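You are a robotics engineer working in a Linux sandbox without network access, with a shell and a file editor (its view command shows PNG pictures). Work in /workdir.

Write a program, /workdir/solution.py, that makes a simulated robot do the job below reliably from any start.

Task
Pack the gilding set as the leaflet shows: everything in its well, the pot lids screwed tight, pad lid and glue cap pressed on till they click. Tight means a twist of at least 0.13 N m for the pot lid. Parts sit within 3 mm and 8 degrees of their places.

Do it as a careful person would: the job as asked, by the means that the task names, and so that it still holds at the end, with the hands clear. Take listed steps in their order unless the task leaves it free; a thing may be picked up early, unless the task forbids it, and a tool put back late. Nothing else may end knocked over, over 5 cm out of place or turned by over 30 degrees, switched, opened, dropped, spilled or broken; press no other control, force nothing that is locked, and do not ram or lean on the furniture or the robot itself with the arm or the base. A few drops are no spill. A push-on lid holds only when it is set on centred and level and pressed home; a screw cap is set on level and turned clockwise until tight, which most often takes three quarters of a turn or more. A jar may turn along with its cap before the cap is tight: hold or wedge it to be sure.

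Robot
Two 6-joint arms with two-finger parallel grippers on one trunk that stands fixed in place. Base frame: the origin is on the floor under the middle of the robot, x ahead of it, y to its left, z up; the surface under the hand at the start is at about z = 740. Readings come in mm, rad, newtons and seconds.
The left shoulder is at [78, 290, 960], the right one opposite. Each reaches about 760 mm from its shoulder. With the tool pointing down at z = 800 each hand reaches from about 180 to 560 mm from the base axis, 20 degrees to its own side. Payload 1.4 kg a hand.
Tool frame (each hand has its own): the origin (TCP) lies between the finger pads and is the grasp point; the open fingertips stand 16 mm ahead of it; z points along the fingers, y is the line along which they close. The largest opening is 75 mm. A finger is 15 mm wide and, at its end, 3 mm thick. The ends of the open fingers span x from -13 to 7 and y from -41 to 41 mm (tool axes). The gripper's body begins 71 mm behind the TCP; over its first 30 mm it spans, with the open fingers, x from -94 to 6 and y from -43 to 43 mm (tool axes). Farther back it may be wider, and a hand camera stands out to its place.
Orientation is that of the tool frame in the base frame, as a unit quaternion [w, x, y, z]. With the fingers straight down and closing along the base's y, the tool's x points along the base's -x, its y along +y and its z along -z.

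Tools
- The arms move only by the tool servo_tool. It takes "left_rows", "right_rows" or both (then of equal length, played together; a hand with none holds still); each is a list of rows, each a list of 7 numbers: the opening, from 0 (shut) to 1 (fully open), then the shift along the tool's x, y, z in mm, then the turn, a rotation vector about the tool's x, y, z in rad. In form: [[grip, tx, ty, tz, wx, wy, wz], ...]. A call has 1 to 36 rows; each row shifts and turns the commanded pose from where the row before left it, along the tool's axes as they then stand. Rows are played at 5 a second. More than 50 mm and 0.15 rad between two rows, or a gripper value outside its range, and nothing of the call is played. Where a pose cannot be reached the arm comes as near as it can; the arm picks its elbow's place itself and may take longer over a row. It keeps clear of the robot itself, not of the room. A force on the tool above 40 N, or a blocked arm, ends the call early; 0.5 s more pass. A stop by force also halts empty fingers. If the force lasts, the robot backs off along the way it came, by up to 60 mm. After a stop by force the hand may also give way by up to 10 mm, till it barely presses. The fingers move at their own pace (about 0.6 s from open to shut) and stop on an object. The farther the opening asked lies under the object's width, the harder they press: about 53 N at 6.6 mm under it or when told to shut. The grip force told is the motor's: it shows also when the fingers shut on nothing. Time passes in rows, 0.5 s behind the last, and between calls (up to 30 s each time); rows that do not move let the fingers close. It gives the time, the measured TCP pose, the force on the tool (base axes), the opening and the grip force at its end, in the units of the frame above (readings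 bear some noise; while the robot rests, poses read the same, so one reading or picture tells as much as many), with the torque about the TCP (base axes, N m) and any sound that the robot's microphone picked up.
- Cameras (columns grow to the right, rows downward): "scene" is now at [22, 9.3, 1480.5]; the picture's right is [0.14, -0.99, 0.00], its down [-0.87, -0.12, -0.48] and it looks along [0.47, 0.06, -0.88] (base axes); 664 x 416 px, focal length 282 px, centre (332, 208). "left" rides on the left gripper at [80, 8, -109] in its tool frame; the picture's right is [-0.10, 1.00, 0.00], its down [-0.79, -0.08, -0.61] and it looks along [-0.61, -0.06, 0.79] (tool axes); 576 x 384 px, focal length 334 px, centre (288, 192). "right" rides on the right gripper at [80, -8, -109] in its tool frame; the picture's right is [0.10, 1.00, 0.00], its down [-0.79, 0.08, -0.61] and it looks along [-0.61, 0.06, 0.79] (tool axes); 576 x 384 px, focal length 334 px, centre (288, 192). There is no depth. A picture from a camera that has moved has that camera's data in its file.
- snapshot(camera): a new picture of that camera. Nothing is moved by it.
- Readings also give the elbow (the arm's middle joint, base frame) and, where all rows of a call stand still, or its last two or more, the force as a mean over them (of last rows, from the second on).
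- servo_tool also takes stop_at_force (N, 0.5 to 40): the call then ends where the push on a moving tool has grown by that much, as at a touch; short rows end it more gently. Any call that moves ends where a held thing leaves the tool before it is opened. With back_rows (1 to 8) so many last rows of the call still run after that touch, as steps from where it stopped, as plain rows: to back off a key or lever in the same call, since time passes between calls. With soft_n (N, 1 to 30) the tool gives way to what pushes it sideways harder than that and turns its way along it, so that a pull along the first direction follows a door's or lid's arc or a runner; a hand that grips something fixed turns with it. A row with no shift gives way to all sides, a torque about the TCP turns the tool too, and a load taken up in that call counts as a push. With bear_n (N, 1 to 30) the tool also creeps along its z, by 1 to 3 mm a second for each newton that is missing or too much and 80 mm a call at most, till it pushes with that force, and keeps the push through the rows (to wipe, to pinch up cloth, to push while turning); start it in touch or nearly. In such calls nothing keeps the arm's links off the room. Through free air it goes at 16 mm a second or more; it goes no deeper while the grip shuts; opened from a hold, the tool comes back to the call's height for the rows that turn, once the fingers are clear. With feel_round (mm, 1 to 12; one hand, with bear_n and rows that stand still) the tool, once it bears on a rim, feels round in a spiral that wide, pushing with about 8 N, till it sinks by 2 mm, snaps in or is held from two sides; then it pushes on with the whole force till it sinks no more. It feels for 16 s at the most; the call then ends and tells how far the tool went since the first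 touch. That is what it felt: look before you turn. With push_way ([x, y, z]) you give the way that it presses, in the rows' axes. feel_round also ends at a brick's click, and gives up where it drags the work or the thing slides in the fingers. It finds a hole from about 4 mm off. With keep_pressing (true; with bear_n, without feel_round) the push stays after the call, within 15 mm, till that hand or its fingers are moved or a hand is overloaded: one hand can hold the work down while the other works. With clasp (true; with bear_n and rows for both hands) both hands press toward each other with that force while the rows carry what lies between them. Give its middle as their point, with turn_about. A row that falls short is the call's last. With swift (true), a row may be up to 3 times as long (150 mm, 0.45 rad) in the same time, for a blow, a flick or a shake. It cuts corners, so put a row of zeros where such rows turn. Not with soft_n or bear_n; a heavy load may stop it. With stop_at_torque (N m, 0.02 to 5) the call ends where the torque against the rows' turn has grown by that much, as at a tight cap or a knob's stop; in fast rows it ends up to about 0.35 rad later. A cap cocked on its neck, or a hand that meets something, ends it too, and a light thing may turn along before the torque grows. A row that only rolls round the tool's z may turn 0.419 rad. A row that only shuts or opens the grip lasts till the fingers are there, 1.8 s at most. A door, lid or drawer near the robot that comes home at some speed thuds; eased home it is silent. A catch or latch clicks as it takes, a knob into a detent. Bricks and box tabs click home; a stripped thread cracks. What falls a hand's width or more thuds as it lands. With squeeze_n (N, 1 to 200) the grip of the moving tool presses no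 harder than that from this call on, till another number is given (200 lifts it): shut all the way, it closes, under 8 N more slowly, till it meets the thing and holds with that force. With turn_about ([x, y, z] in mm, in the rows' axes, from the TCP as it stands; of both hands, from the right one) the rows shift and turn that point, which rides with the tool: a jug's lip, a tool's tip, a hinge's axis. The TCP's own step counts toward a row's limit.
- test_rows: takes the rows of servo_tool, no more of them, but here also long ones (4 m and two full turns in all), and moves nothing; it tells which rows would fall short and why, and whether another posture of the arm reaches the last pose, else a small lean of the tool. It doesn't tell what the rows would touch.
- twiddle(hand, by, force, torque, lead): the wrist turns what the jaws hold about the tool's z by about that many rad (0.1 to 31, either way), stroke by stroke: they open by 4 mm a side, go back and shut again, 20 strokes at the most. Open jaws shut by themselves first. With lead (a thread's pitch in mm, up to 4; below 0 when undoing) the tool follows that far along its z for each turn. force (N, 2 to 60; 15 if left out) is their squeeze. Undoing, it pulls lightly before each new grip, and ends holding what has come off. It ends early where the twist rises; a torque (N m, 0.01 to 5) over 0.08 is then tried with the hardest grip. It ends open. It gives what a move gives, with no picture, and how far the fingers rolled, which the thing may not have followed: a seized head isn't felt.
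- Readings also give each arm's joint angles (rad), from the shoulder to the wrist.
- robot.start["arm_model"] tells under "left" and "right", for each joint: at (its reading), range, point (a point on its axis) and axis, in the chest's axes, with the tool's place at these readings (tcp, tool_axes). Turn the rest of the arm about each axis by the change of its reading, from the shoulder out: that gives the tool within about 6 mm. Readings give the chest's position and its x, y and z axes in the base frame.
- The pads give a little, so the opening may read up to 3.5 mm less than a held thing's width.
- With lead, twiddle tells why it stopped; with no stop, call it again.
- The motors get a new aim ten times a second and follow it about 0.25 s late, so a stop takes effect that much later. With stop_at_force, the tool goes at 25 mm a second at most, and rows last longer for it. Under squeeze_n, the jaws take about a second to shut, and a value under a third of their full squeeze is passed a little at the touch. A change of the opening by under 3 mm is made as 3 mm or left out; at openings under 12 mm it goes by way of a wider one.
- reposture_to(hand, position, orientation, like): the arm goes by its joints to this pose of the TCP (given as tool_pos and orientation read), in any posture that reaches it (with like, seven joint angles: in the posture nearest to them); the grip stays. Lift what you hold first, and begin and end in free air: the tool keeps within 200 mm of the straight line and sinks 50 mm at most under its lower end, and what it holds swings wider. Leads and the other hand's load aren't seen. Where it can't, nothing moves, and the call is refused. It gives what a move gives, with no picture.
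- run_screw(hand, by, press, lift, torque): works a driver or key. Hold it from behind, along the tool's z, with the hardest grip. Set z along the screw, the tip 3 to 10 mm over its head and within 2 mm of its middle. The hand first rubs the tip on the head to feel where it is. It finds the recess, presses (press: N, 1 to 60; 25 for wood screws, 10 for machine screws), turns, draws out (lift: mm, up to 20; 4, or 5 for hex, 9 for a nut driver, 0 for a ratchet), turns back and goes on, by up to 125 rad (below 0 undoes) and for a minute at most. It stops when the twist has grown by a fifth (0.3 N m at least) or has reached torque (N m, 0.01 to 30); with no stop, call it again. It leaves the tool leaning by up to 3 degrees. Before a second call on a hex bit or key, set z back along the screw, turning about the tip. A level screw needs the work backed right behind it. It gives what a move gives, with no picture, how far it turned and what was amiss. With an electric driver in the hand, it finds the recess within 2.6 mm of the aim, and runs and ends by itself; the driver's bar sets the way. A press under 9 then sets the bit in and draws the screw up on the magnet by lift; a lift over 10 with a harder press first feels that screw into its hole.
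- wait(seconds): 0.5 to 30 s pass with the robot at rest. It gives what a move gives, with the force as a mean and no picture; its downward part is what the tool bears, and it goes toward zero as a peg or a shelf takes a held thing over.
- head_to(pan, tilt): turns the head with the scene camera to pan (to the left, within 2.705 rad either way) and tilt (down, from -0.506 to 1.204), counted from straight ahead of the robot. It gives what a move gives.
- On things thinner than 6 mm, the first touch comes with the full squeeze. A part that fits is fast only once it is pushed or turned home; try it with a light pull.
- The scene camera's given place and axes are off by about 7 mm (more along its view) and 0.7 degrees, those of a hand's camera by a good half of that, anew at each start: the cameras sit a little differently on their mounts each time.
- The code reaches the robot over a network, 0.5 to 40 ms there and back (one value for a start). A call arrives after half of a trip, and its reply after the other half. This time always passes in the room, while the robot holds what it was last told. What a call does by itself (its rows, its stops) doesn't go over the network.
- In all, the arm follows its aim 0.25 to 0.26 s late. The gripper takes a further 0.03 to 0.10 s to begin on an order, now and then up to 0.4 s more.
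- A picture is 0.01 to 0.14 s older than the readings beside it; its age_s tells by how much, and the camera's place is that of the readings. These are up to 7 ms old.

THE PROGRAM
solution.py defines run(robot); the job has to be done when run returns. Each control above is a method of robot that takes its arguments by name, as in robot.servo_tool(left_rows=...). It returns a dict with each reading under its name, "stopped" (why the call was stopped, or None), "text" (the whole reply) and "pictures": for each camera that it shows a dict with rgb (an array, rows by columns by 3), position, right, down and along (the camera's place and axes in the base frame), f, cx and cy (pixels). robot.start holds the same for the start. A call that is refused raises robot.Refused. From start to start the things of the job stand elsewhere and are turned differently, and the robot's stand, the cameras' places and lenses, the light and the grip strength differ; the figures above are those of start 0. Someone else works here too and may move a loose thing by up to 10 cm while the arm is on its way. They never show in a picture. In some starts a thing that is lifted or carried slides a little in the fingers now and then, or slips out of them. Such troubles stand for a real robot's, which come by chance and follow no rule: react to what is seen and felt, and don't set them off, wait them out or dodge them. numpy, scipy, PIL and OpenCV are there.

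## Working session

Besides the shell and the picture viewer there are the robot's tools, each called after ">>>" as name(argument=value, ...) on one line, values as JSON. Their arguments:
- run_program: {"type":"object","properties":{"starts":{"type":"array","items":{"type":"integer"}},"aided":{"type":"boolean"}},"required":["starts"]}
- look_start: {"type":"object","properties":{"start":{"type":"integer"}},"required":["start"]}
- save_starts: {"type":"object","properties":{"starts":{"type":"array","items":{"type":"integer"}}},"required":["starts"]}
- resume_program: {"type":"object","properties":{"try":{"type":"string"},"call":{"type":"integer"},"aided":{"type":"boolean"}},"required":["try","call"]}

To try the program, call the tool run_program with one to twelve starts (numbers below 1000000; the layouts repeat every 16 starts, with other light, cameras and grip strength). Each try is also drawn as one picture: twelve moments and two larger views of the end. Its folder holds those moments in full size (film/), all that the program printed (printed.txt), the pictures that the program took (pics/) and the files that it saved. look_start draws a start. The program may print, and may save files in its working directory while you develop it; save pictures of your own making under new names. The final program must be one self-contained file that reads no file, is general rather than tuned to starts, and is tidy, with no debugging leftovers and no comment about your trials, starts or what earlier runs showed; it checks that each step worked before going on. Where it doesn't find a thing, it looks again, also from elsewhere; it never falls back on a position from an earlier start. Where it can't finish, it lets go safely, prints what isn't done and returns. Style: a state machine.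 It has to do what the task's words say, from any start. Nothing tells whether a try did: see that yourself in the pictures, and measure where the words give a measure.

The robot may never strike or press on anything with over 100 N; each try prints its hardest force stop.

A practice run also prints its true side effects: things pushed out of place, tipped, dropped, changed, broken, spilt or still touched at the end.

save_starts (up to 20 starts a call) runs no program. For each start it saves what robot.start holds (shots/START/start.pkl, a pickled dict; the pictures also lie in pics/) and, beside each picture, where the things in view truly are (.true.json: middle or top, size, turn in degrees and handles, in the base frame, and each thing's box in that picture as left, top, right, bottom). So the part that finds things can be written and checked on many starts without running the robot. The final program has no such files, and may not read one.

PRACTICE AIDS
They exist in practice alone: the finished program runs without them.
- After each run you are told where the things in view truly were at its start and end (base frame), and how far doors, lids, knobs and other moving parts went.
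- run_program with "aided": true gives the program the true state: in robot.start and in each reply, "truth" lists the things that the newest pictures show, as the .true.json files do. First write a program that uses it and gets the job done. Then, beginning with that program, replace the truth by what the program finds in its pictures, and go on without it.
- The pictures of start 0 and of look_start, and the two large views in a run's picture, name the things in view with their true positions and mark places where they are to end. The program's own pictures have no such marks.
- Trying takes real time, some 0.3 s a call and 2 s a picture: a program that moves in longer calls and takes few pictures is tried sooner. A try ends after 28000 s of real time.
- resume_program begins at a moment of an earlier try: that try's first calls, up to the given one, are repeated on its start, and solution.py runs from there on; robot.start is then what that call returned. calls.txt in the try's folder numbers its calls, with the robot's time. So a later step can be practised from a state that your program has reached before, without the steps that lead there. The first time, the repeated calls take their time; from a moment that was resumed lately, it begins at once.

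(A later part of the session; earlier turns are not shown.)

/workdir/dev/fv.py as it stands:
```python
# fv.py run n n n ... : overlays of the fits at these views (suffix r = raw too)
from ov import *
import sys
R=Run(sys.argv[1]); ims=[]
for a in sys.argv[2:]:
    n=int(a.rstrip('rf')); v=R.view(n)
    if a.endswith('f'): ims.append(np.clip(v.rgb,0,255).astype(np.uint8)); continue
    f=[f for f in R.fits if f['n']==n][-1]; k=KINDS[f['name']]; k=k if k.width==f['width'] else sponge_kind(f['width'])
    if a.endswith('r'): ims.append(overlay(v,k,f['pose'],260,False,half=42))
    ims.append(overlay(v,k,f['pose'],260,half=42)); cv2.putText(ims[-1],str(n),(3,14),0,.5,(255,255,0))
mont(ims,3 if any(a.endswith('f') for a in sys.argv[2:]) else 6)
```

```bash
cd /workdir; for r in 33 19 20 22; do echo == $r; grep -E "^!!|^FINISH|^REVIEW|^SEARCH|STOP: [^N]|out of reach" runs/026_start$r/log.txt | cut -c1-200 | uniq -c | head -24; done; head -30 runs/026_start22/log.txt | cut -c1-200; grep -h "^room" runs/026_start*/log.txt
```

```text
== 33
      1   [318 554.5] servo_tool {} STOP: stopped in row 5 (left hand): the held thing left the tool; the commanded pose is now the measured one | stopped in row 5 (left hand): the held thing left the tool; t
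      1 !! SCREW: stopped in row 5 (left hand): the held thing left the tool; the commanded pose is now the measured one
      1 !! SCREW: the hand did not arrive
      1   [382 663.9] servo_tool {} STOP: None | right hand out of reach, approached as far as the arm can: row 2 (row 2: joint 4 at its end (1 is at the shoulder); short by 8.0 mm and 0.017 rad)
      6 !! cap onto the dropper: no way to grip it
      1 !! GIVING UP
      1 FINISH [1019] t1713 real2226 cap onto the dropper
      1 !! Not done: cap onto the dropper
== 19
      1 !! magenta pot into its well: it does not sit in its place
      1 !! sponge into its well: it does not sit in its place
      1 REVIEW [1012] t1700 real2484 cap onto the dropper
      1 FINISH [1027] t1747 real2522 cap onto the dropper
== 20
      1   [95 215.9] servo_tool {} STOP: None | left hand out of reach, approached as far as the arm can: row 11 (row 11: the arm would meet the robot's body; short by 2.0 mm and 0.105 rad)
      1 !! SURVEY: the hand did not arrive
      1   [96 216.7] servo_tool {} STOP: None | left hand out of reach, approached as far as the arm can: row 1 (row 1: the arm would meet the robot's body; short by 7.0 mm and 0.087 rad)
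      2 !! green pot into its well: no way to grip it
      1   [197 387.4] servo_tool {} STOP: None | left hand out of reach, approached as far as the arm can: row 11 (row 11: the arm would meet the robot's body; short by 3.0 mm and 0.105 rad)
      1 !! INSPECT: the hand did not arrive
      1   [198 388.2] servo_tool {} STOP: None | left hand out of reach, approached as far as the arm can: row 1 (row 1: the arm would meet the robot's body; short by 6.0 mm and 0.07 rad)
      1   [206 407.2] servo_tool {} STOP: None | left hand out of reach, approached as far as the arm can: row 11 (row 11: the arm would meet the robot's body; short by 1.0 mm and 0.052 rad)
      1 !! INSPECT: the hand did not arrive
      1   [207 407.9] servo_tool {} STOP: None | left hand out of reach, approached as far as the arm can: row 1 (row 1: the arm would meet the robot's body; short by 7.0 mm and 0.07 rad)
      4 !! green pot into its well: no way to grip it
      1 !! GIVING UP
      1 FINISH [234] t485 real474 green pot into its well
      1 !! Not done: green pot into its well
      1 !! Not done: lid onto the magenta pot
      1 !! Not done: lid onto the gold pot
      1 !! Not done: lid onto the blue pot
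      1 !! Not done: lid onto the green pot
      1 !! Not done: pad into its well
      2 !! Not done: sponge into its well
      1 !! Not done: pad lid onto the pad
      1 !! Not done: star into its well
      1 !! Not done: heart into its well
      1 !! Not done: brush into its well
== 22
      8 !! magenta pot into its well: no way to grip it
      1 !! GIVING UP
      1 FINISH [110] t239 real211 magenta pot into its well
      1 !! Not done: magenta pot into its well
      1 !! Not done: gold pot into its well
      1 !! Not done: blue pot into its well
      1 !! Not done: green pot into its well
      1 !! Not done: lid onto the magenta pot
      1 !! Not done: lid onto the gold pot
      1 !! Not done: lid onto the blue pot
      1 !! Not done: lid onto the green pot
      1 !! Not done: pad into its well
      2 !! Not done: sponge into its well
      1 !! Not done: pad lid onto the pad
      1 !! Not done: star into its well
      1 !! Not done: heart into its well
      1 !! Not done: brush into its well
      1 !! Not done: dropper into its well
      1 !! Not done: cap onto the dropper
FIND_ROOM [0] t0 real0 
room True [432.26 108.83 768.  ]
CALIBRATE [4] t8 real7 
SURVEY [63] t145 real114 
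   adopted [('gold pot', 1.21), ('magenta pot', 1.13), ('dropper', 1.11), ('brush', 1.09), ('green pot', 1.08), ('sponge', 1.07), ('sponge', 1.06), ('pad lid', 1.04), ('blue pot', 1.0), ('lid', 0.99),
   adopted [] missing []
   adopted [] missing []
CHOOSE [94] t216 real183 
INSPECT [94] t216 real183 magenta pot into its well
   again magenta pot v96 drift [ 0.1 -0.2 -0.3 -0.1 -0.   0.2] r0.99 moved 2 est-true [ 0.7  1.3 -1.4] tilt 23/21 yaw -176/-176
   plan None
!! magenta pot into its well: no way to grip it
CHOOSE [96] t220 real189 magenta pot into its well
INSPECT [96] t220 real189 magenta pot into its well
   again magenta pot v98 drift [ 0.  -0.3 -0.5 -0.1 -0.1  0.1] r1.02 moved 0 est-true [ 0.6  1.6 -1.7] tilt 23/21 yaw -176/-176
   plan None
!! magenta pot into its well: no way to grip it
CHOOSE [98] t223 real193 magenta pot into its well
INSPECT [98] t223 real193 magenta pot into its well
   again magenta pot v100 drift [-0.1 -0.1 -0.3 -0.  -0.1  0.2] r1.05 moved 1 est-true [ 0.6  1.  -1.4] tilt 23/21 yaw -176/-176
   plan None
!! magenta pot into its well: no way to grip it
CHOOSE [100] t225 real195 magenta pot into its well
INSPECT [100] t225 real195 magenta pot into its well
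   again magenta pot v102 drift [ 0.2 -0.2 -0.4 -0.1 -0.   0.1] r1.00 moved 0 est-true [ 0.7  1.3 -1.4] tilt 23/21 yaw -176/-176
   plan None
!! magenta pot into its well: no way to grip it
CHOOSE [102] t228 real198 magenta pot into its well
INSPECT [102] t228 real198 magenta pot into its well
   again magenta pot v104 drift [ 0.1 -0.2 -0.3 -0.1 -0.   0.1] r1.01 moved 0 est-true [ 0.6  1.4 -1.7] tilt 22/21 yaw -177/-176
room True [501.17  53.6  768.  ]
room True [435.25 121.98 768.  ]
room True [542.7  105.93 768.  ]
room True [432.26 108.83 768.  ]
room True [533.11 105.33 768.  ]
room True [496.04  12.82 768.  ]
```

```bash
cd /workdir && grep -E " star " runs/026_start19/log.txt | sed 's/drift \[[^]]*\]//' | cut -c1-230; grep -E "green" runs/026_start20/log.txt | head -8 | sed 's/drift \[[^]]*\]//' | cut -c1-230
```

```text
INSPECT [773] t1314 real1842 star into its well
   again star v776  r0.82 moved 1 est-true [-0.9 -2.  -0.1] tilt 1/0 yaw 138/-132
PICK [776] t1323 real1849 star into its well
   keep star v778  True r0.85 est-true [ 0.7 -1.2  0.2] tilt 1/0 yaw 135/-132
   keep star v781  True r0.81 est-true [-1.9 -0.3  1.2] tilt 1/0 yaw 138/-132
   watch star v786  s0.66 n79 moved [ 0.  -0.1 -0.9 -0.  -0.9 -0.1] est-true [-3.1  0.4  2.1] tilt 1/0 yaw 139/-132
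INSERT [786] t1334 real1861 star into its well
   watch star v788  s0.61 n73 moved [ 0.   0.1 -0.   0.  -0.1 -0.1] est-true [-0.8 -2.6  1.8] tilt 1/2 yaw -91/-1
   watch star v790  s0.64 n77 moved [ 0.3 -0.1 -0.6 -0.  -0.1 -0.1] est-true [-0.7 -2.8  2.3] tilt 8/10 yaw -90/1
   watch star v792  s0.61 n73 moved [ 0.   0.  -0.   0.  -0.1 -0.1] est-true [-0.9 -2.4  2.3] tilt 9/10 yaw -90/1
   watch star v802  s0.65 n79 moved [ 0.3 -0.  -0.7  0.  -0.  -0.1] est-true [-0.2 -3.8  2.1] tilt 1/3 yaw -90/0
   watch star v803  s0.64 n77 moved [ 0.  -0.  -0.1 -0.  -0.  -0. ] est-true [-0.2 -3.9  2.1] tilt 1/3 yaw -90/0
   watch star v805  s0.64 n77 moved [-0.1  0.1  0.2 -0.  -0.1 -0. ] est-true [-0.3 -4.   1.8] tilt 8/7 yaw -90/0
   watch star v807  s0.61 n73 moved [ 0.1 -0.  -0.1  0.  -0.  -0. ] est-true [-0.2 -4.   1.6] tilt 9/8 yaw -91/0
   watch star v817  s0.65 n76 moved [-0.3  0.1 -0.5 -0.  -0.3  0. ] est-true [-0.2 -4.2  1.8] tilt 1/3 yaw -90/0
   watch star v818  s0.65 n77 moved [ 0.  -0.  -0.  -0.  -0.1  0. ] est-true [-0.2 -4.2  1.8] tilt 1/3 yaw -90/0
   watch star v820  s0.68 n80 moved [-0.1  0.   0.3 -0.1 -0.   0.1] est-true [-1.  -3.3  2.8] tilt 8/10 yaw -90/0
   watch star v822  s0.64 n76 moved [ 0.  -0.  -0.2 -0.1 -0.1  0. ] est-true [-0.8 -3.4  2.7] tilt 9/11 yaw -91/0
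CHECK [837] t1424 real2075 star into its well
   sits star v838  True [r0.73 e6.4 [ 0.5 -1.1  0.4] 0] [r0.80 e7.4 [ 0.6 -3.3  3.5] 5] [r0.63 e5.2 [ 0.5 -2.2  5. ] 1] [r0.39 e3.7 [ 0.4 -2.7 13.9] 4] est-true [-1.2 -0.   0. ] tilt 0/0 yaw -90/0
CHOOSE [838] t1424 real2076 star into its well
   sits star v1023  True [r0.72 e5.5 [-0.4 -2.3  0.2] 0] [r0.72 e5.6 [ 0.6 -0.6  1.4] 1] [r0.51 e3.5 [ 0.9 -0.1  3.9] 2] [r0.35 e2.6 [ 0.9  0.1 11. ] 1] est-true [-1.2 -0.   0. ] tilt 0/0 yaw -90/0
   again green pot v92  r0.70 moved 2 est-true [-0.2 -0.4  0.2] tilt 90/90 yaw -91/164
   again green pot v94  r0.73 moved 2 est-true [-2.2  0.3  0.2] tilt 91/90 yaw -92/164
INSPECT [180] t336 real346 green pot into its well
   again green pot v182  r0.72 moved 2 est-true [-0.1  0.3  0.2] tilt 91/90 yaw -92/164
   again green pot v184  r0.72 moved 2 est-true [-1.9  0.8  0.1] tilt 92/90 yaw -92/164
   again green pot v186  r0.67 moved 1 est-true [-0.5  0.7 -0.1] tilt 90/90 yaw -92/164
!! green pot into its well: no way to grip it
CHOOSE [186] t351 real360 green pot into its well
```

```bash
cd /workdir && awk '/^SCREW \[2[0-9][0-9]\]/,/^CHECK \[4/' runs/026_start33/log.txt | sed 's/drift \[[^]]*\]//' | cut -c1-200 | awk '/^SCREW|^!!|^RECOVER|STOP|^INSPECT|^CHECK|turn/' | head -75
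```

```text
SCREW [252] t456 real506 lid onto the magenta pot
     turn [260] 3 err [-0.3  0.5 -2.2  0.2  0.2  0.5] F [-3.6  0.9  0.7] T [ 0.01 -0.02  0.04] w 36.8
     turn [261] 3 err [-0.3  0.1 -2.4  0.2  0.1  0.5] F [-5.8  3.1  1.6] T [ 0.03 -0.1   0.05] w 36.8
     turn [262] 3 err [ 0.6  0.2 -2.2  0.4  0.2  0.8] F [-3.2  1.9  1.2] T [-0.02 -0.08  0.02] w 36.8
     turn [263] 3 err [-0.2  0.2 -2.5  0.3  0.1  0.6] F [-4.3  2.2  0.3] T [-0.06 -0.06  0.04] w 36.8
     turn [264] 3 err [ 0.7  0.2 -2.6  0.2 -0.1  0.4] F [ 5.6 -1.9  2.6] T [-0.03 -0.02  0.05] w 36.8
     turn [265] 1 err [-0.  -0.3  0.3  0.2  0.2  0.2] F [-0.6 -0.2  0. ] T [-0.03  0.    0.  ] w 36.8
     turn [276] 3 err [ 0.2  1.4 -3.4 -0.2  0.5  0.5] F [ 2.6 -1.9  0.6] T [0.08 0.08 0.05] w 36.4
     turn [277] 3 err [ 0.4  0.6 -3.5 -0.5  0.6  0.5] F [-1.5 -0.1  0.6] T [0.01 0.05 0.05] w 36.4
     turn [278] 3 err [ 0.7  0.4 -3.3 -0.6  0.5  0.6] F [ 3.1 -1.4  1.4] T [ 0.04 -0.01  0.11] w 36.4
     turn [279] 3 err [ 1.2 -0.1 -3.6 -0.6  0.5  1. ] F [ 1.  -0.7  1.9] T [ 0.04 -0.1   0.13] w 36.4
     turn [280] 3 err [ 0.7 -0.6 -4.1 -0.6  0.6  0.1] F [-4.8  1.9 -0.3] T [-0.03 -0.01  0.08] w 36.4
     turn [281] 1 err [ 0.3 -0.5  0.5 -0.1  0.3 -0. ] F [-3.2  0.7 -0.3] T [ 0.   -0.04  0.03] w 36.4
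     turn [290] 3 err [-0.7 -0.6 -1.6  0.1  0.4  0.2] F [-3.   1.   1.4] T [ 0.01 -0.06  0.06] w 36.8
     turn [291] 3 err [-1.  -0.4 -1.7  0.2  0.3  0.1] F [0.2 0.  1.6] T [0.01 0.03 0.1 ] w 36.8
     turn [292] 3 err [-0.7  0.3 -1.8  0.   0.4  0.2] F [-4.   2.2  1.5] T [-0.02 -0.09  0.1 ] w 36.8
     turn [293] 3 err [-0.1  0.1 -1.9 -0.1  0.4  0.4] F [ 0.9 -0.8  2.2] T [ 0.   -0.11  0.04] w 36.8
     turn [294] 3 err [-0.2  0.3 -2.1  0.   0.1  1.3] F [ 3.8 -0.4  0.7] T [ 0.06 -0.06  0.19] w 36.8
     turn [295] 1 err [ 0.2 -0.1  0.2 -0.  -0.   0.1] F [-0.8  1.  -0.1] T [-0.01 -0.05  0.06] w 36.8
     turn [306] 3 err [ 4.3  1.3  1.4 -0.1 -0.3  3. ] F [ 1.5 -1.2  3.3] T [0.08 0.04 0.48] w 36.0
     turn [307] 1 err [ 0.2  0.6  0.9  0.1 -0.1  0.4] F [-11.3   4.8  -0.7] T [ 0.03 -0.06  0.07] w 36.0
     turn [317] 3 err [ 6.7  1.4 -0.6  0.9 -1.3  1.6] F [ 3.3 -1.4  2.9] T [-0.06  0.04  0.19] w 34.8
  [318 554.5] servo_tool {} STOP: stopped in row 5 (left hand): the held thing left the tool; the commanded pose is now the measured one | stopped in row 5 (left hand): the held thing left the tool; t
!! SCREW: stopped in row 5 (left hand): the held thing left the tool; the commanded pose is now the measured one
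RECOVER [318] t554 real677 lid onto the magenta pot
INSPECT [322] t559 real687 lid onto the magenta pot
SCREW [328] t576 real701 lid onto the magenta pot
     turn [335] 3 err [ 0.3 -0.6 -0.8 -0.5 -0.1  3.7] F [ 1.4 -1.6  3.3] T [-0.03  0.03  0.6 ] w 36.0
     turn [336] 1 err [ 0.3 -0.5  0.3 -0.1  0.1  1.1] F [-3.9  0.   1.2] T [-0.01 -0.03  0.21] w 36.0
     turn [343] 3 err [-0.8 -1.3 -2.3 -0.9  0.4  4.4] F [-2.5  0.4  2.6] T [-0.02 -0.01  0.66] w 36.0
     turn [344] 1 err [ 0.   0.2  0.3 -0.2 -0.2  0.8] F [-8.   1.4  1.3] T [ 0.04 -0.01  0.1 ] w 36.0
CHECK [346] t598 real739 lid onto the magenta pot
INSPECT [347] t598 real740 lid onto the gold pot
SCREW [378] t653 real808 lid onto the gold pot
!! SCREW: the hand did not arrive
RECOVER [379] t659 real812 lid onto the gold pot
  [382 663.9] servo_tool {} STOP: None | right hand out of reach, approached as far as the arm can: row 2 (row 2: joint 4 at its end (1 is at the shoulder); short by 8.0 mm and 0.017 rad)
INSPECT [383] t665 real816 lid onto the gold pot
SCREW [385] t672 real822 lid onto the gold pot
     turn [397] 3 err [-0.7 -0.6  1.9  0.  -0.6  0.7] F [ 2.3 -1.9  1.5] T [0.   0.02 0.06] w 36.4
     turn [398] 3 err [-0.4  0.1  1.9  0.2 -0.6  0.9] F [-2.7  0.6  0.3] T [-0.04 -0.01  0.09] w 36.4
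     turn [399] 3 err [ 0.   0.1  1.5  0.2 -0.6  0.9] F [-2.3  1.2  0.4] T [ 0.03 -0.04  0.05] w 36.4
     turn [400] 3 err [-0.1  0.2  1.9  0.5 -0.8  0.7] F [-2.1  0.3  0.7] T [-0.02  0.04  0.05] w 36.4
     turn [401] 2 err [ 0.2  0.   1.6  0.7 -0.6  0.6] F [-4.4  1.7  0.5] T [0.   0.   0.04] w 36.4
     turn [402] 1 err [ 0.3 -0.3  1.  -0.  -0.   0.1] F [ 2.1 -0.3  0.5] T [-0.01  0.04 -0.03] w 36.4
     turn [409] 3 err [-0.9 -0.6 -1.1  0.9 -0.4  0.6] F [ 2.2 -0.7  3. ] T [0.01 0.06 0.08] w 36.8
     turn [410] 3 err [-0.2  0.3 -1.4  0.6 -0.2  0.5] F [-4.2  3.3  3.3] T [-0.05 -0.07  0.06] w 36.8
     turn [411] 3 err [-0.   0.3 -1.6  0.3 -0.2  0.6] F [-3.3  2.4  1.4] T [-0.03 -0.03  0.08] w 36.8
     turn [412] 3 err [-0.1 -0.2 -1.6  0.6 -0.2  0.6] F [-6.8  2.6  1.1] T [-0.03 -0.09  0.04] w 36.8
     turn [413] 2 err [-0.1 -0.6 -1.2  0.8 -0.   0.3] F [ 3.  -1.2  1.2] T [-0.01 -0.02  0.03] w 36.8
     turn [414] 1 err [0.1 0.  0.  0.1 0.1 0.1] F [-11.9   5.6   0.4] T [-0.06 -0.05  0.02] w 36.8
     turn [421] 3 err [-0.7 -1.9 -2.6  0.4 -0.4  0.5] F [-3.9  3.7  2.7] T [-0.03 -0.05  0.  ] w 36.0
     turn [422] 3 err [ 1.  -0.9 -2.3  0.5  0.1  0.7] F [ 1.6 -2.   2.6] T [-0.01 -0.03  0.05] w 36.0
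     turn [423] 3 err [ 0.6 -0.9 -2.5  0.4 -0.2  0.8] F [-1.5  0.5  0.6] T [-0.02 -0.08  0.03] w 36.0
     turn [424] 3 err [-0.1 -1.2 -2.7  0.6 -0.1  0.4] F [-4.4  1.6  1. ] T [ 0.03 -0.08  0.07] w 36.0
     turn [425] 2 err [-0.3 -1.2 -2.2  1.   0.2  0.6] F [-3.8  1.1  1. ] T [ 0.   -0.05  0.02] w 36.0
     turn [426] 1 err [ 0.4 -0.6  0.4  0.1  0.4  0.3] F [-2.6  0.8 -0.1] T [-0.02 -0.04  0.01] w 36.0
     turn [432] 3 err [-1.1 -1.   0.1  0.2 -1.   1.1] F [ 6.7 -5.1  1.9] T [0.1  0.06 0.17] w 36.4
     turn [433] 3 err [ 2.4 -1.4 -0.4 -1.3 -1.1  3.9] F [ 2.3 -3.5  2.9] T [0.09 0.05 0.7 ] w 36.4
     turn [434] 1 err [ 0.   0.1  0.7 -0.8 -0.8  1.3] F [ 1.8 -1.4  2.6] T [0.06 0.07 0.22] w 36.4
     turn [440] 3 err [ 2.8 -0.4 -1.4 -0.5 -1.4  3.6] F [-2.   0.3  3.4] T [0.07 0.03 0.65] w 36.4
     turn [441] 1 err [ 1.3 -0.1  0.6 -0.2 -0.3  1.1] F [-2.5  1.2  1.6] T [0.1  0.07 0.26] w 36.4
CHECK [443] t770 real998 lid onto the gold pot
```

```bash
cd /workdir && grep -B22 -A3 "does not sit" runs/026_start19/log.txt | sed 's/drift \[[^]]*\]//' | cut -c1-250; cd dev; python fv.py 026_start19 776r 778r 781r 786r 838r 1023r
```

```text
   adopted [] missing []
CHOOSE [93] t218 real185 
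INSPECT [93] t218 real185 magenta pot into its well
   again magenta pot v95  r0.82 moved 3 est-true [-1.   0.4 -0.5] tilt 23/21 yaw -166/110
   plan left final True pitch -38 z 31 to [541.6 156.  756. ] margins 3.6 6.6
PICK [95] t223 real188 magenta pot into its well
   keep magenta pot v97  True r0.80 est-true [ 2.7 -0.8 -8. ] tilt 25/21 yaw -164/110
   keep magenta pot v101  True r0.80 est-true [ 2.4 -0.9 -8. ] tilt 19/21 yaw -165/110
   gripped 35.6 off plan [ 0.6  0.  -1.7 -0.   0.3  0. ]
   watch magenta pot v106  s0.40 n83 moved [-0.1 -0.3  2.4 -0.  -1.6  0.1] est-true [  3.5  -1.4 -10.8] tilt 20/22 yaw -164/101
INSERT [106] t237 real202 magenta pot into its well
   watch magenta pot v108  s0.44 n98 moved [ 0.  -0.2 -0.  -0.1 -0.2 -0. ] est-true [  0.9   0.7 -12.7] tilt 1/2 yaw -90/179
   watch magenta pot v110  s0.40 n88 moved [-0.2 -0.1  0.1 -0.1 -0.1  0. ] est-true [ -0.5   2.  -12.8] tilt 8/9 yaw -90/179
   watch magenta pot v112  s0.49 n107 moved [-0.2 -0.1  0.   0.1 -0.1 -0.3] est-true [ -0.3   1.9 -13.3] tilt 9/10 yaw -90/179
     push [113] [-0.  -0.  -0.7] err [-4.3  4.1  2.9  7.   7.1  0.1] F [-1.5 -0.9 -0.3] T [ 0.01 -0.05  0.04] w 35.6
     push [114] [ 0.8 -0.9 -0.7] err [ 3.8 -0.5  3.7  6.7  5.6  0.1] F [ 6.7  0.9 -0.1] T [0.07 0.09 0.01] w 35.6
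     push [115] [ 0.6 -0.6 -1. ] err [ 1.8 -3.5 -1.4 -0.1 -0.1  0. ] F [ 1.3 -0.1  1.4] T [0.03 0.04 0.06] w 35.6
     push [116] [-0. -0. -3.] err [ 0.7 -1.9 -2.5 -0.3  0.1  0.2] F [ 1.2 -1.1  3.7] T [-0.04 -0.01  0.05] w 35.6
     push [117] [-0.  -0.  -0.4] err [ 1.2 -2.8 -2.  -0.7  0.1  0.3] F [-0.4  0.   1.7] T [-0.05  0.02  0.  ] w 35.6
CHECK [119] t256 real237 magenta pot into its well
   sits magenta pot v120  False [r0.60 e6.0 [-0.5  0.1  0.2] 0] [r0.65 e6.4 [ 0.1 -3.7 -2.2] 10] [r0.75 e8.1 [-0.6 -0.1  3.1] 7] [r0.78 e8.8 [-0.4  0.1  4.9] 8] est-true [ 0.8  0.6 -0.1] tilt 8/23 yaw -89/-180
   sits magenta pot v122  False [r0.63 e5.7 [-0.4  0.2  0. ] 0] [r0.82 e8.6 [1.  0.3 4.1] 5] [r0.72 e7.2 [-0.9 -0.4  5.9] 2] [r0.54 e5.6 [-1.2 -0.4 10.9] 5] est-true [ 2.1  0.8 -0.9] tilt 5/23 yaw -85/-180
!! magenta pot into its well: it does not sit in its place
CHOOSE [122] t261 real242 magenta pot into its well
INSPECT [122] t261 real242 magenta pot into its well
   again magenta pot v124  r0.93 moved 3 est-true [0.5 2.3 0.7] tilt 16/23 yaw -91/-180
--
   plan right final True pitch 45 z 31 to [466.2 142.1 756. ] margins 10.4 4.5
PICK [681] t1160 real1591 sponge into its well
   keep sponge v683 unplaced  True r1.10 est-true [ 0.6 -0.9  2.6] tilt 13/14 yaw -77/-167
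   keep sponge v686 unplaced  True r1.10 est-true [-0.7 -1.5  2.8] tilt 13/14 yaw -77/-167
   gripped 10.1 off plan [-0.   0.  -1.4 -0.   0.9  0. ]
   watch sponge v689 unplaced  s1.02 n65 moved [ 0.7 -0.3 -1.7  0.2  0.4  0. ] est-true [-0.3  0.9  3.8] tilt 14/14 yaw -77/-167
INSERT [689] t1170 real1602 sponge into its well
   watch sponge v691  s0.94 n60 moved [ 0.1 -0.1 -0.1  0.   0.1 -0. ] est-true [-4.8  0.2  2. ] tilt 0/1 yaw -0/-90
   watch sponge v693  s0.87 n56 moved [ 0.   0.1 -0.1  0.1 -0.2  0.2] est-true [-4.9 -0.6  2. ] tilt 8/8 yaw 1/-89
   watch sponge v695  s0.66 n42 moved [ 0.   0.   0.2 -0.   0.1  0.1] est-true [-5.   0.1  1.6] tilt 9/9 yaw 0/-90
     push [696] [-0.  -0.  -0.7] err [-2.   1.8 12.9  6.6  6.4 -0.2] F [-1.5 -2.2  1.4] T [0.01 0.   0.01] w 10.1
     push [697] [-0.  -0.  -0.7] err [-1.8  1.7 12.6  6.6  6.4 -0.2] F [-1.2 -1.6  2.5] T [-0.06  0.05  0.05] w 10.1
     push [698] [-0.  -0.  -0.7] err [-1.8  2.  12.2  6.8  6.3 -0.3] F [-1.3 -1.6  3.4] T [-0.07  0.03  0.03] w 10.1
     push [699] [ 0.8 -0.9 -0.7] err [ 3.9 -4.5 11.1  6.   6.  -0.7] F [-0.5  1.2  2.5] T [-0.03  0.05  0.05] w 10.1
     push [700] [ 0.6 -0.6 -1. ] err [ 3.8 -4.5 10.6 -0.2 -0.8 -0.8] F [-0.4 -1.5  3.7] T [-0.06  0.03  0.01] w 10.1
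     push [701] [-0. -0. -3.] err [ 0.1 -3.   5.3 -0.6 -0.2 -0.4] F [-1.4 -2.7  4.5] T [ 0.03 -0.14 -0.05] w 10.1
     push [702] [-0. -0. -2.] err [ 0.4 -0.7  1.8  0.1 -0.2 -0. ] F [-2.2 -1.7  2.8] T [-0.04 -0.05  0.01] w 10.4
     push [703] [-0. -0. -2.] err [-0.3 -1.1  1.5 -0.2 -0.1 -0.2] F [ 0.3 -1.1  2.3] T [-0.07 -0.09  0.  ] w 10.4
     push [704] [-0.  -0.  -0.4] err [-0.5 -1.2  2.  -0.3 -0.1 -0.3] F [-0.8 -1.6  0.8] T [ 0.04 -0.04  0.  ] w 10.4
CHECK [706] t1204 real1684 sponge into its well
   sits sponge v707  False [r0.38 e1.7 [ 0.7 -0.3  0. ] 0] [r0.67 e4.3 [-1.6 -1.2  3.7] 10] [r0.75 e5.2 [-2.7 -1.1  6.4] 7] [r0.90 e8.1 [-0.9 -0.3  9.3] 11] est-true [-6.1  0.2  2.8] tilt 11/16 yaw 2/-90
   sits sponge v710  False [r0.17 e0.5 [-0.1 -0.6  0. ] 0] [r0.46 e2.9 [-0.4 -1.7  8.9] 12] [r0.28 e1.2 [-0.4  0.2  4. ] 3] [r0.58 e4.6 [ 2.2  0.9 11.3] 3] est-true [-3.   1.4  4.8] tilt 3/16 yaw -2/-90
!! sponge into its well: it does not sit in its place
CHOOSE [710] t1216 real1693 sponge into its well
INSPECT [710] t1216 real1693 sponge into its well
   again sponge v712  r0.76 moved 5 est-true [-0.   0.7  1.4] tilt 16/16 yaw 1/-90
```

View /workdir/v/a.png

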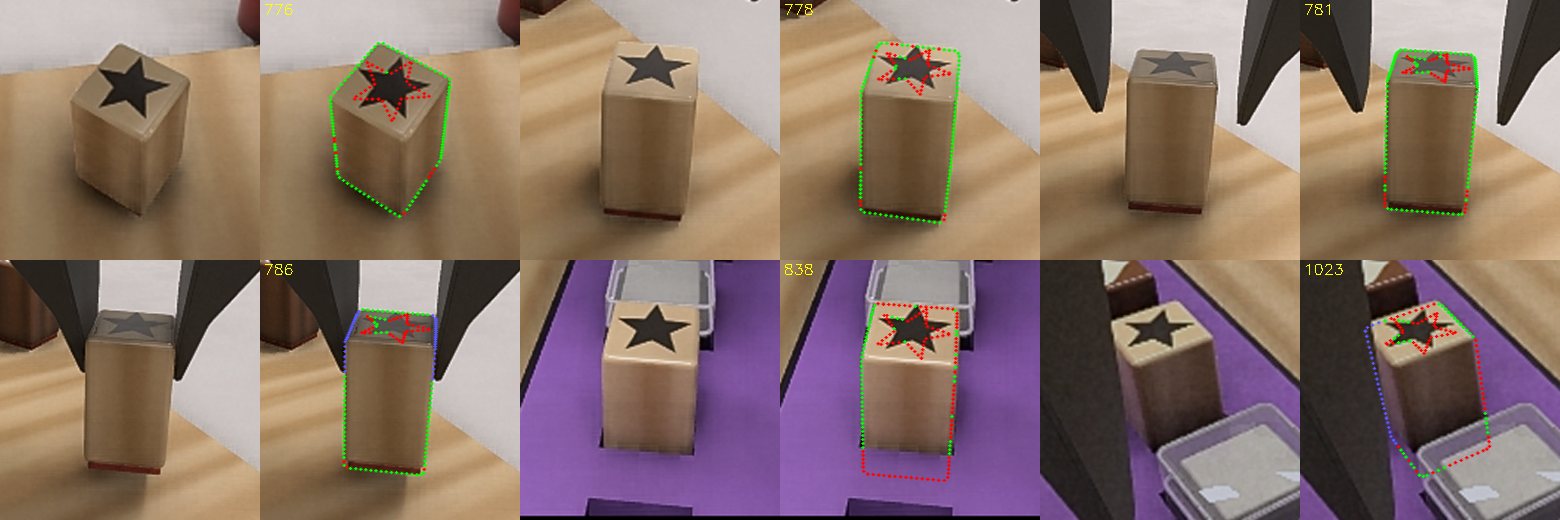

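```bash
cd /workdir/dev; python fv.py 026_start19 95r 97r 101r 106r 108r 112r 683r 686r 691r; sed -n 105,300p ../src/p2_vision.py
```

```text
    corners = np.asarray(corners, float)
    if closed:
        corners = np.vstack([corners, corners[:1]])
    steps = np.diff(corners, axis=0)
    run = np.append(0, np.cumsum(norm(steps, axis=1)))
    count = max(int(run[-1] / spacing), 3)
    at = (np.arange(count) + 0.5) * run[-1] / count
    leg = np.searchsorted(run, at) - 1
    tangents = unit(steps[leg])
    points = corners[leg] + tangents * (at - run[leg])[:, None]
    return Outline(points, tangents, outward(points, tangents), np.full(count, rule, dtype="U12"))


def flat_trace(corners, rule, spacing, sign=1):
    """Outline round a level, counter-clockwise polygon; the colour lies inside, or outside for sign -1."""
    return trace(corners, rule, spacing, lambda points, tangents: sign * np.cross(tangents, UP))


STEP = 0.5
SIDE_STEPS = 4
EDGE_FLOOR = 2.5
TINTS = {"magenta": (0.8, -0.8, 0), "gold": (0.4, 1.0, -1.4), "blue": (-0.6, 0, 0.6), "green": (-1, 1, 0)}


def sides_of(values):
    """Values a little inside and a little outside of each place on the search lines."""
    return values[:, :-2 * SIDE_STEPS], values[:, 2 * SIDE_STEPS:]


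def change(values, width=0.75, order=1):
    """Slope (or bend) per pixel along the search lines, from inside to outside."""
    return gaussian_filter1d(values, width / STEP, axis=1, order=order)[:, SIDE_STEPS:-SIDE_STEPS] / STEP ** order


def edge_strength(view, rule, lines, pixels_per_mm):
    """How much each place on the search lines looks like the sort of edge that the rule names."""
    colour = sample(view.rgb, lines)
    light = colour.mean(2)
    if rule in ("rim", "neck"):
        width = 1.2 if rule == "rim" else max(1.1, 0.9 * pixels_per_mm)
        return 1.1 * width ** 2 * np.maximum(-change(colour.min(2), width, 2), 0)
    if rule == "finger":
        return np.maximum(change(light), 0) * (sides_of(light)[0] < 95)
    if rule == "light":
        inside, outside = sides_of(light + 6)
        return np.maximum(-change(light), 0) * ramp(inside / outside, 1.15, 1.5)
    contrast = np.sqrt((change(colour) ** 2).mean(2))
    if rule == "any":
        return contrast
    inside, outside = sides_of(sample(view.maps[{"tray": "purple", "brim": "black"}.get(rule, rule)], lines))
    if rule == "tray":
        return np.maximum(-change(light), 0) * (inside > 0.5)
    if rule == "black":
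        return np.maximum(change(light), 0) * np.minimum(2 * inside, 1)
    if rule == "brim":
        return contrast * np.minimum(2 * inside, 1)
    if rule == "wood":
        return 120 * np.maximum(change(np.log(colour + 6) @ np.float32([-1, 0, 1])), 0) * inside * (1 - outside)
    if rule in TINTS:
        return 120 * np.maximum(-change(np.log(colour + 6) @ np.float32(TINTS[rule])), 0) * np.minimum(3 * inside, 1)
    return contrast * np.clip(3 * (inside - outside) + (0.45 if rule == "sky" else 0), 0, 1)


def edge_profiles(view, pose, outline, reach):
    """Edge strength across each outline point, `reach` pixels to both sides."""
    points = apply(pose, outline.points)
    pixels = view.project(points)
    along = unit(view.project(points + 0.2 * outline.tangents @ pose[:3, :3].T) - pixels)
    normals = along[:, ::-1] * [1, -1]
    outward = view.project(points + 0.2 * outline.outward @ pose[:3, :3].T) - pixels
    normals *= np.where((outward * normals).sum(1) < 0, -1, 1)[:, None]
    count = int(reach / STEP) + 1
    offsets = np.arange(-count - SIDE_STEPS, count + SIDE_STEPS + 1) * STEP
    lines = pixels[:, None] + normals[:, None] * offsets[:, None]
    strength = np.zeros((len(points), 2 * count + 1))
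    for rule in set(outline.rules):
        rows = outline.rules == rule
        strength[rows] = edge_strength(view, rule, lines[rows], view.focal / norm(pose[:3, 3] - view.pose[:3, 3]))
    seen = np.logical_and(*sides_of(sample(view.open, lines) > 0.99))
    return pixels, normals, offsets[SIDE_STEPS:-SIDE_STEPS], strength * seen, seen[:, count]


def match_edges(view, pose, outline, reach):
    """The image edge that belongs to each outline point: pixels, normals, weights, and which points are in sight."""
    pixels, normals, offsets, strength, seen = edge_profiles(view, pose, outline, reach)
    peaks = (strength[:, 1:-1] >= strength[:, :-2]) & (strength[:, 1:-1] > strength[:, 2:])
    rating = np.sqrt(strength[:, 1:-1]) * peaks * np.exp(-0.5 * (offsets[1:-1] / reach) ** 2)
    best = rating.argmax(1) + 1
    rows = np.arange(len(best))
    before, peak, after = (strength[rows, best + k] for k in (-1, 0, 1))
    fine = np.clip(0.5 * (before - after) / np.minimum(before - 2 * peak + after, -1e-6), -0.5, 0.5)
    weights = np.clip(peak / EDGE_FLOOR - 1, 0, 1) * (rating.max(1) > 0)
    return pixels + normals * (offsets[best] + fine * STEP)[:, None], normals, weights, seen


@dataclass
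class Fit:
    pose: np.ndarray
    share: float
    count: float
    spread: np.ndarray


def fit_pose(views, pose, outline_in, reaches, spread, prior=None, pivot=(0, 0, 0)):
    """Moves a model till its outline lies on the pictures' edges.

    `spread` is how far the pose may stray from `prior`, as a shift of the pivot and a turn about it in world axes.
    The result tells which share of the outline in sight found an edge, and how well the pose is pinned down.
    """
    to_pivot = shift(*pivot)
    prior = (pose if prior is None else prior) @ to_pivot
    stiffness = np.diag(np.asarray(spread, float) ** -2) if np.ndim(spread) == 1 else inv(spread)
    for reach in reaches:
        found = []
        for view in views:
            outline = outline_in(view, pose)
            found.append((view, outline.points, *match_edges(view, pose, outline, reach)))
        for _ in range(3):
            centre = pose @ to_pivot
            normal, pull = stiffness.copy(), stiffness @ gap(centre, prior)
            agreeing = in_sight = 0
            for view, points, targets, normals, weights, seen in found:
                world = apply(pose, points)
                local = (world - view.pose[:3, 3]) @ view.pose[:3, :3]
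                depth = np.maximum(local[:, 2:], 5)
                misfit = ((targets - view.project(world)) * normals).sum(1)
                slope = np.hstack([normals, -(normals * local[:, :2]).sum(1, keepdims=True) / depth]) * view.focal / depth
                slope = slope @ view.pose[:3, :3].T
                jacobian = np.hstack([slope, np.cross(world - centre[:3, 3], slope)])
                scale = max(0.45, reach / 4)
                trust = weights / (1 + (misfit / scale) ** 2) / (1.6 * scale) ** 2
                normal += jacobian.T @ (jacobian * trust[:, None])
                pull += jacobian.T @ (misfit * trust)
                agreeing += (weights * (abs(misfit) < 1.0)).sum()
                in_sight += seen.sum()
            pose = nudged(centre, np.linalg.solve(normal, pull)) @ inv(to_pivot)
    return Fit(pose, agreeing / max(in_sight, 1), agreeing, np.sqrt(np.diag(inv(normal))))


# ----------------------------------------------------------------------------------- the gripper in its picture

CAMERA_AXIS = np.array([-0.6093, -0.0598, 0.7907])
CAMERA_RIGHT = np.array([-0.0976, 0.9952, 0.0])
CAMERA_PLACE = np.array([80.0, 8.0, -109.5])
FINGER_EDGES = (  # of the left gripper when shut: which finger, which way its outer side faces along y, corners
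    (1, 1, [(3.3, 24.96, -68.8), (4.25, 24.35, -52.4), (5.7, 22.37, -48.2), (5.5, 7.5, -12.4), (5.4, 2.68, 15.0)]),
    (1, -1, [(-46.9, 1.94, -31.3), (-34.7, 1.11, -18.0), (-18.1, 0.0, 0.6), (-5.4, 0.0, 14.8), (4.7, 0.09, 15.1)]),
    (-1, -1, [(5.75, -24.97, -61.9), (5.8, -24.9, -54.4), (5.8, -7.29, -12.5), (5.6, -2.64, 14.7)]),
    (-1, 1, [(-56.1, -2.65, -41.3), (-37.5, -1.34, -20.9), (-17.9, -0.05, 1.0), (-5.4, 0.0, 14.8), (4.8, -0.11, 15.0)]))


def nominal_mount(side):
    """The hand camera's pose in the tool frame, as built."""
    along, right = unit(CAMERA_AXIS * [1, side, 1]), CAMERA_RIGHT * [side, 1, 1]
    right = unit(right - along * (right @ along))
    return frame(np.array([right, np.cross(along, right), along]).T, CAMERA_PLACE * [1, side, 1])


def finger_corners(side, opening):
    return [(finger * side, facing * side, (np.array(corners) + [0, finger * opening / 2, 0]) * [1, side, 1])
            for finger, facing, corners in FINGER_EDGES]


def finger_outline(side, opening):
    return Outline.join([trace(corners, "finger", 1.5, lambda points, _: np.tile([0.0, facing, 0.0], (len(points), 1)), False)
                         for _, facing, corners in finger_corners(side, opening)])


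def measure_mount(side, shots):
    """Where the camera really sits, from the fingers' outline in (picture, opening) pairs."""
    mount = nominal_mount(side)
    views = {View(picture, mount): finger_outline(side, opening) for picture, opening in shots}
    fits = [fit_pose(views, shift(x, 0, z), lambda view, _: views[view], (24, 14, 8, 4, 2, 2), [4, 4, 4, 0.004, 0.004, 0.004],
                     np.eye(4), CAMERA_PLACE * [1, side, 1]) for x, z in ((0, 0), (4, -3), (-4, 3), (3, 4), (-3, -4))]
    best = max(fits, key=lambda fit: fit.count)
    return inv(best.pose) @ mount, best.share


def gripper_cover(picture, side, mount, opening):
    """The pixels that the gripper hides."""
    covered = np.zeros(picture["rgb"].shape[:2], np.uint8)

    def fill(points):
        local = apply(inv(mount), points)
        pixels = local[:, :2] / np.maximum(local[:, 2:], 5) * picture["f"] + [picture["cx"] - 0.5, picture["cy"] - 0.5]
        cv2.fillPoly(covered, [np.round(pixels).astype(np.int32)], 1)

    edges = finger_corners(side, opening)
    for (finger, _, outer), (_, _, inner) in (edges[:2], edges[2:]):
        root = finger * (opening / 2 + np.array([3.0, 25.0]))
        fill(np.vstack([outer, inner[::-1], [(-75, root[0], -70), (-60, root[1], -75)]]))
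    fill([(6, y, z) for y, z in ((-66, -61), (66, -61), (66, -100), (-66, -100))])
    return cv2.dilate(covered, np.ones((3, 3), np.uint8)) > 0


# ------------------------------------------------------------------------------------------------ the tray
```

View /workdir/v/a.png

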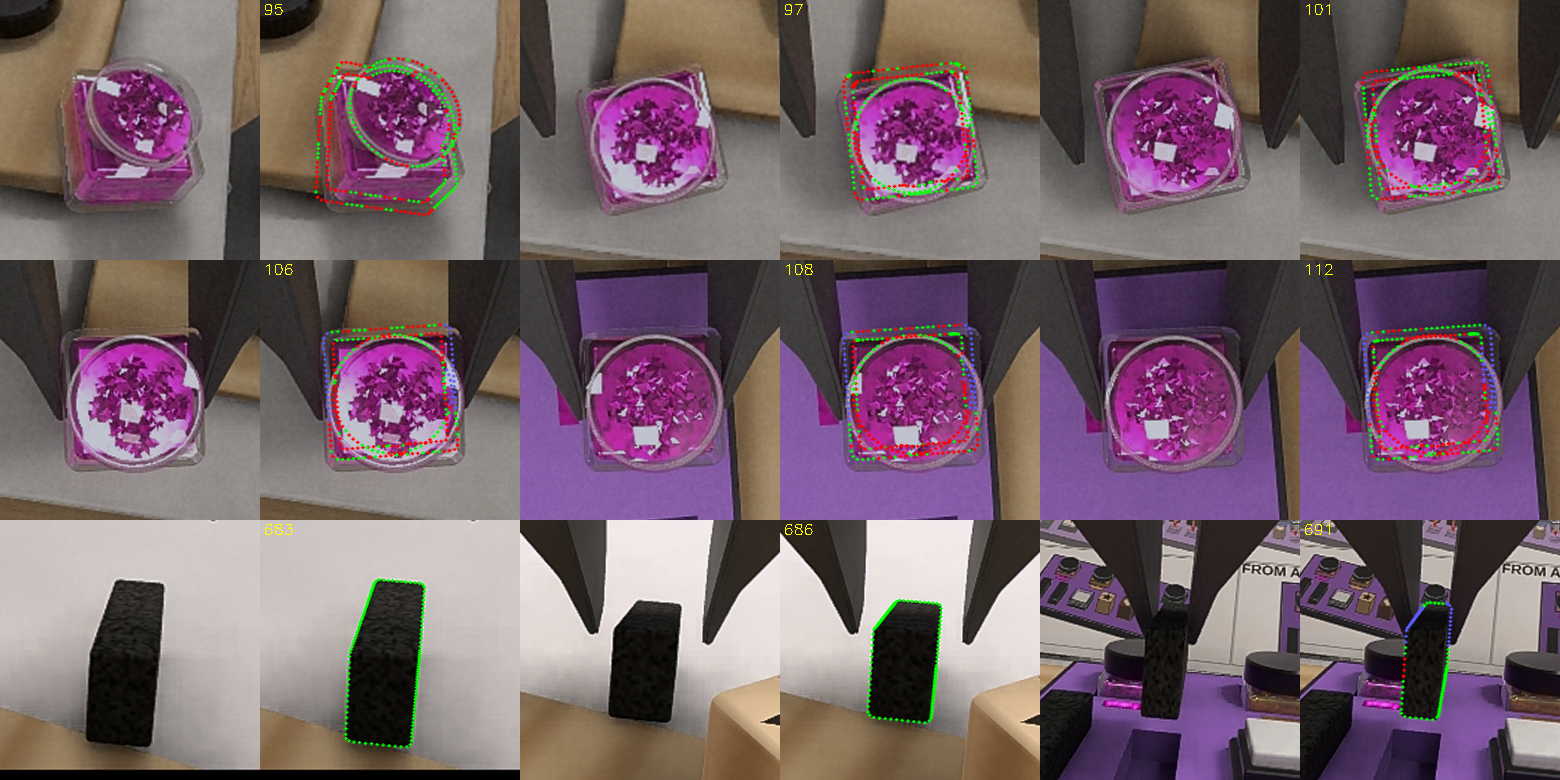

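```bash
cd /workdir; wc -l src/*.py; ls dev runs | head -120
```

```text
   212 src/p1_geometry.py
   392 src/p2_vision.py
   174 src/p3_parts.py
   120 src/p4_room.py
   173 src/p4b_finding.py
   229 src/p5_arm.py
   120 src/p6_planning.py
   268 src/p7_bench.py
   179 src/p8_handling.py
   302 src/p9_job.py
  2169 total
dev:
__pycache__
acc.py
ba.py
ba2.py
base.py
body.pkl
build.py
c20.py
c21.py
c22.py
c23.py
c24.py
c25.py
c26.py
c27.py
c28.py
close.pkl
conv6.py
data.py
det.pkl
det.py
det2.py
detrep.py
dims.py
ed.py
em.py
em2.py
em3.py
em4.py
fing.py
fing2.py
fits.py
fl.pkl
fm.pkl
fp.pkl
fv.py
gather.py
lag.py
lag2.py
leaf.py
mont.py
obs.pkl
opt.py
ov.py
p3_dims_version.txt
potev.py
potopt.py
prog.py
rec.py
rect.py
show.py
stats.py
t1.py
t_arr.py
tr.pkl
tr.py
tr2.pkl
tr3.pkl
tr4.pkl
traycal.py
wb.py
x_e1.py
x_e2.py
x_e3.py
x_e4.py
x_e5.py
x_e6.py
x_e7.py
x_e8.py
x_j1.py
x_r.py
x_rp.py
x_s2.py
x_survey.py
xlib.py

runs:
002_start1
003_start10
004_start0
004_start14
005_start0
005_start14
006_start1
006_start4
007_start0
007_start1
008_start0
008_start3
009_start0
009_start1
009_start2
009_start3
009_start4
009_start5
009_start6
009_start7
010_start0
011_start0
012_start0
013_start0
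014_start0
015_start0
016_start0
017_start0
018_start0
019_start0
020_start8
021_start8
022_start8
023_start8
024_start16
024_start17
025_start16
026_start19
026_start20
026_start21
026_start22
026_start26
```

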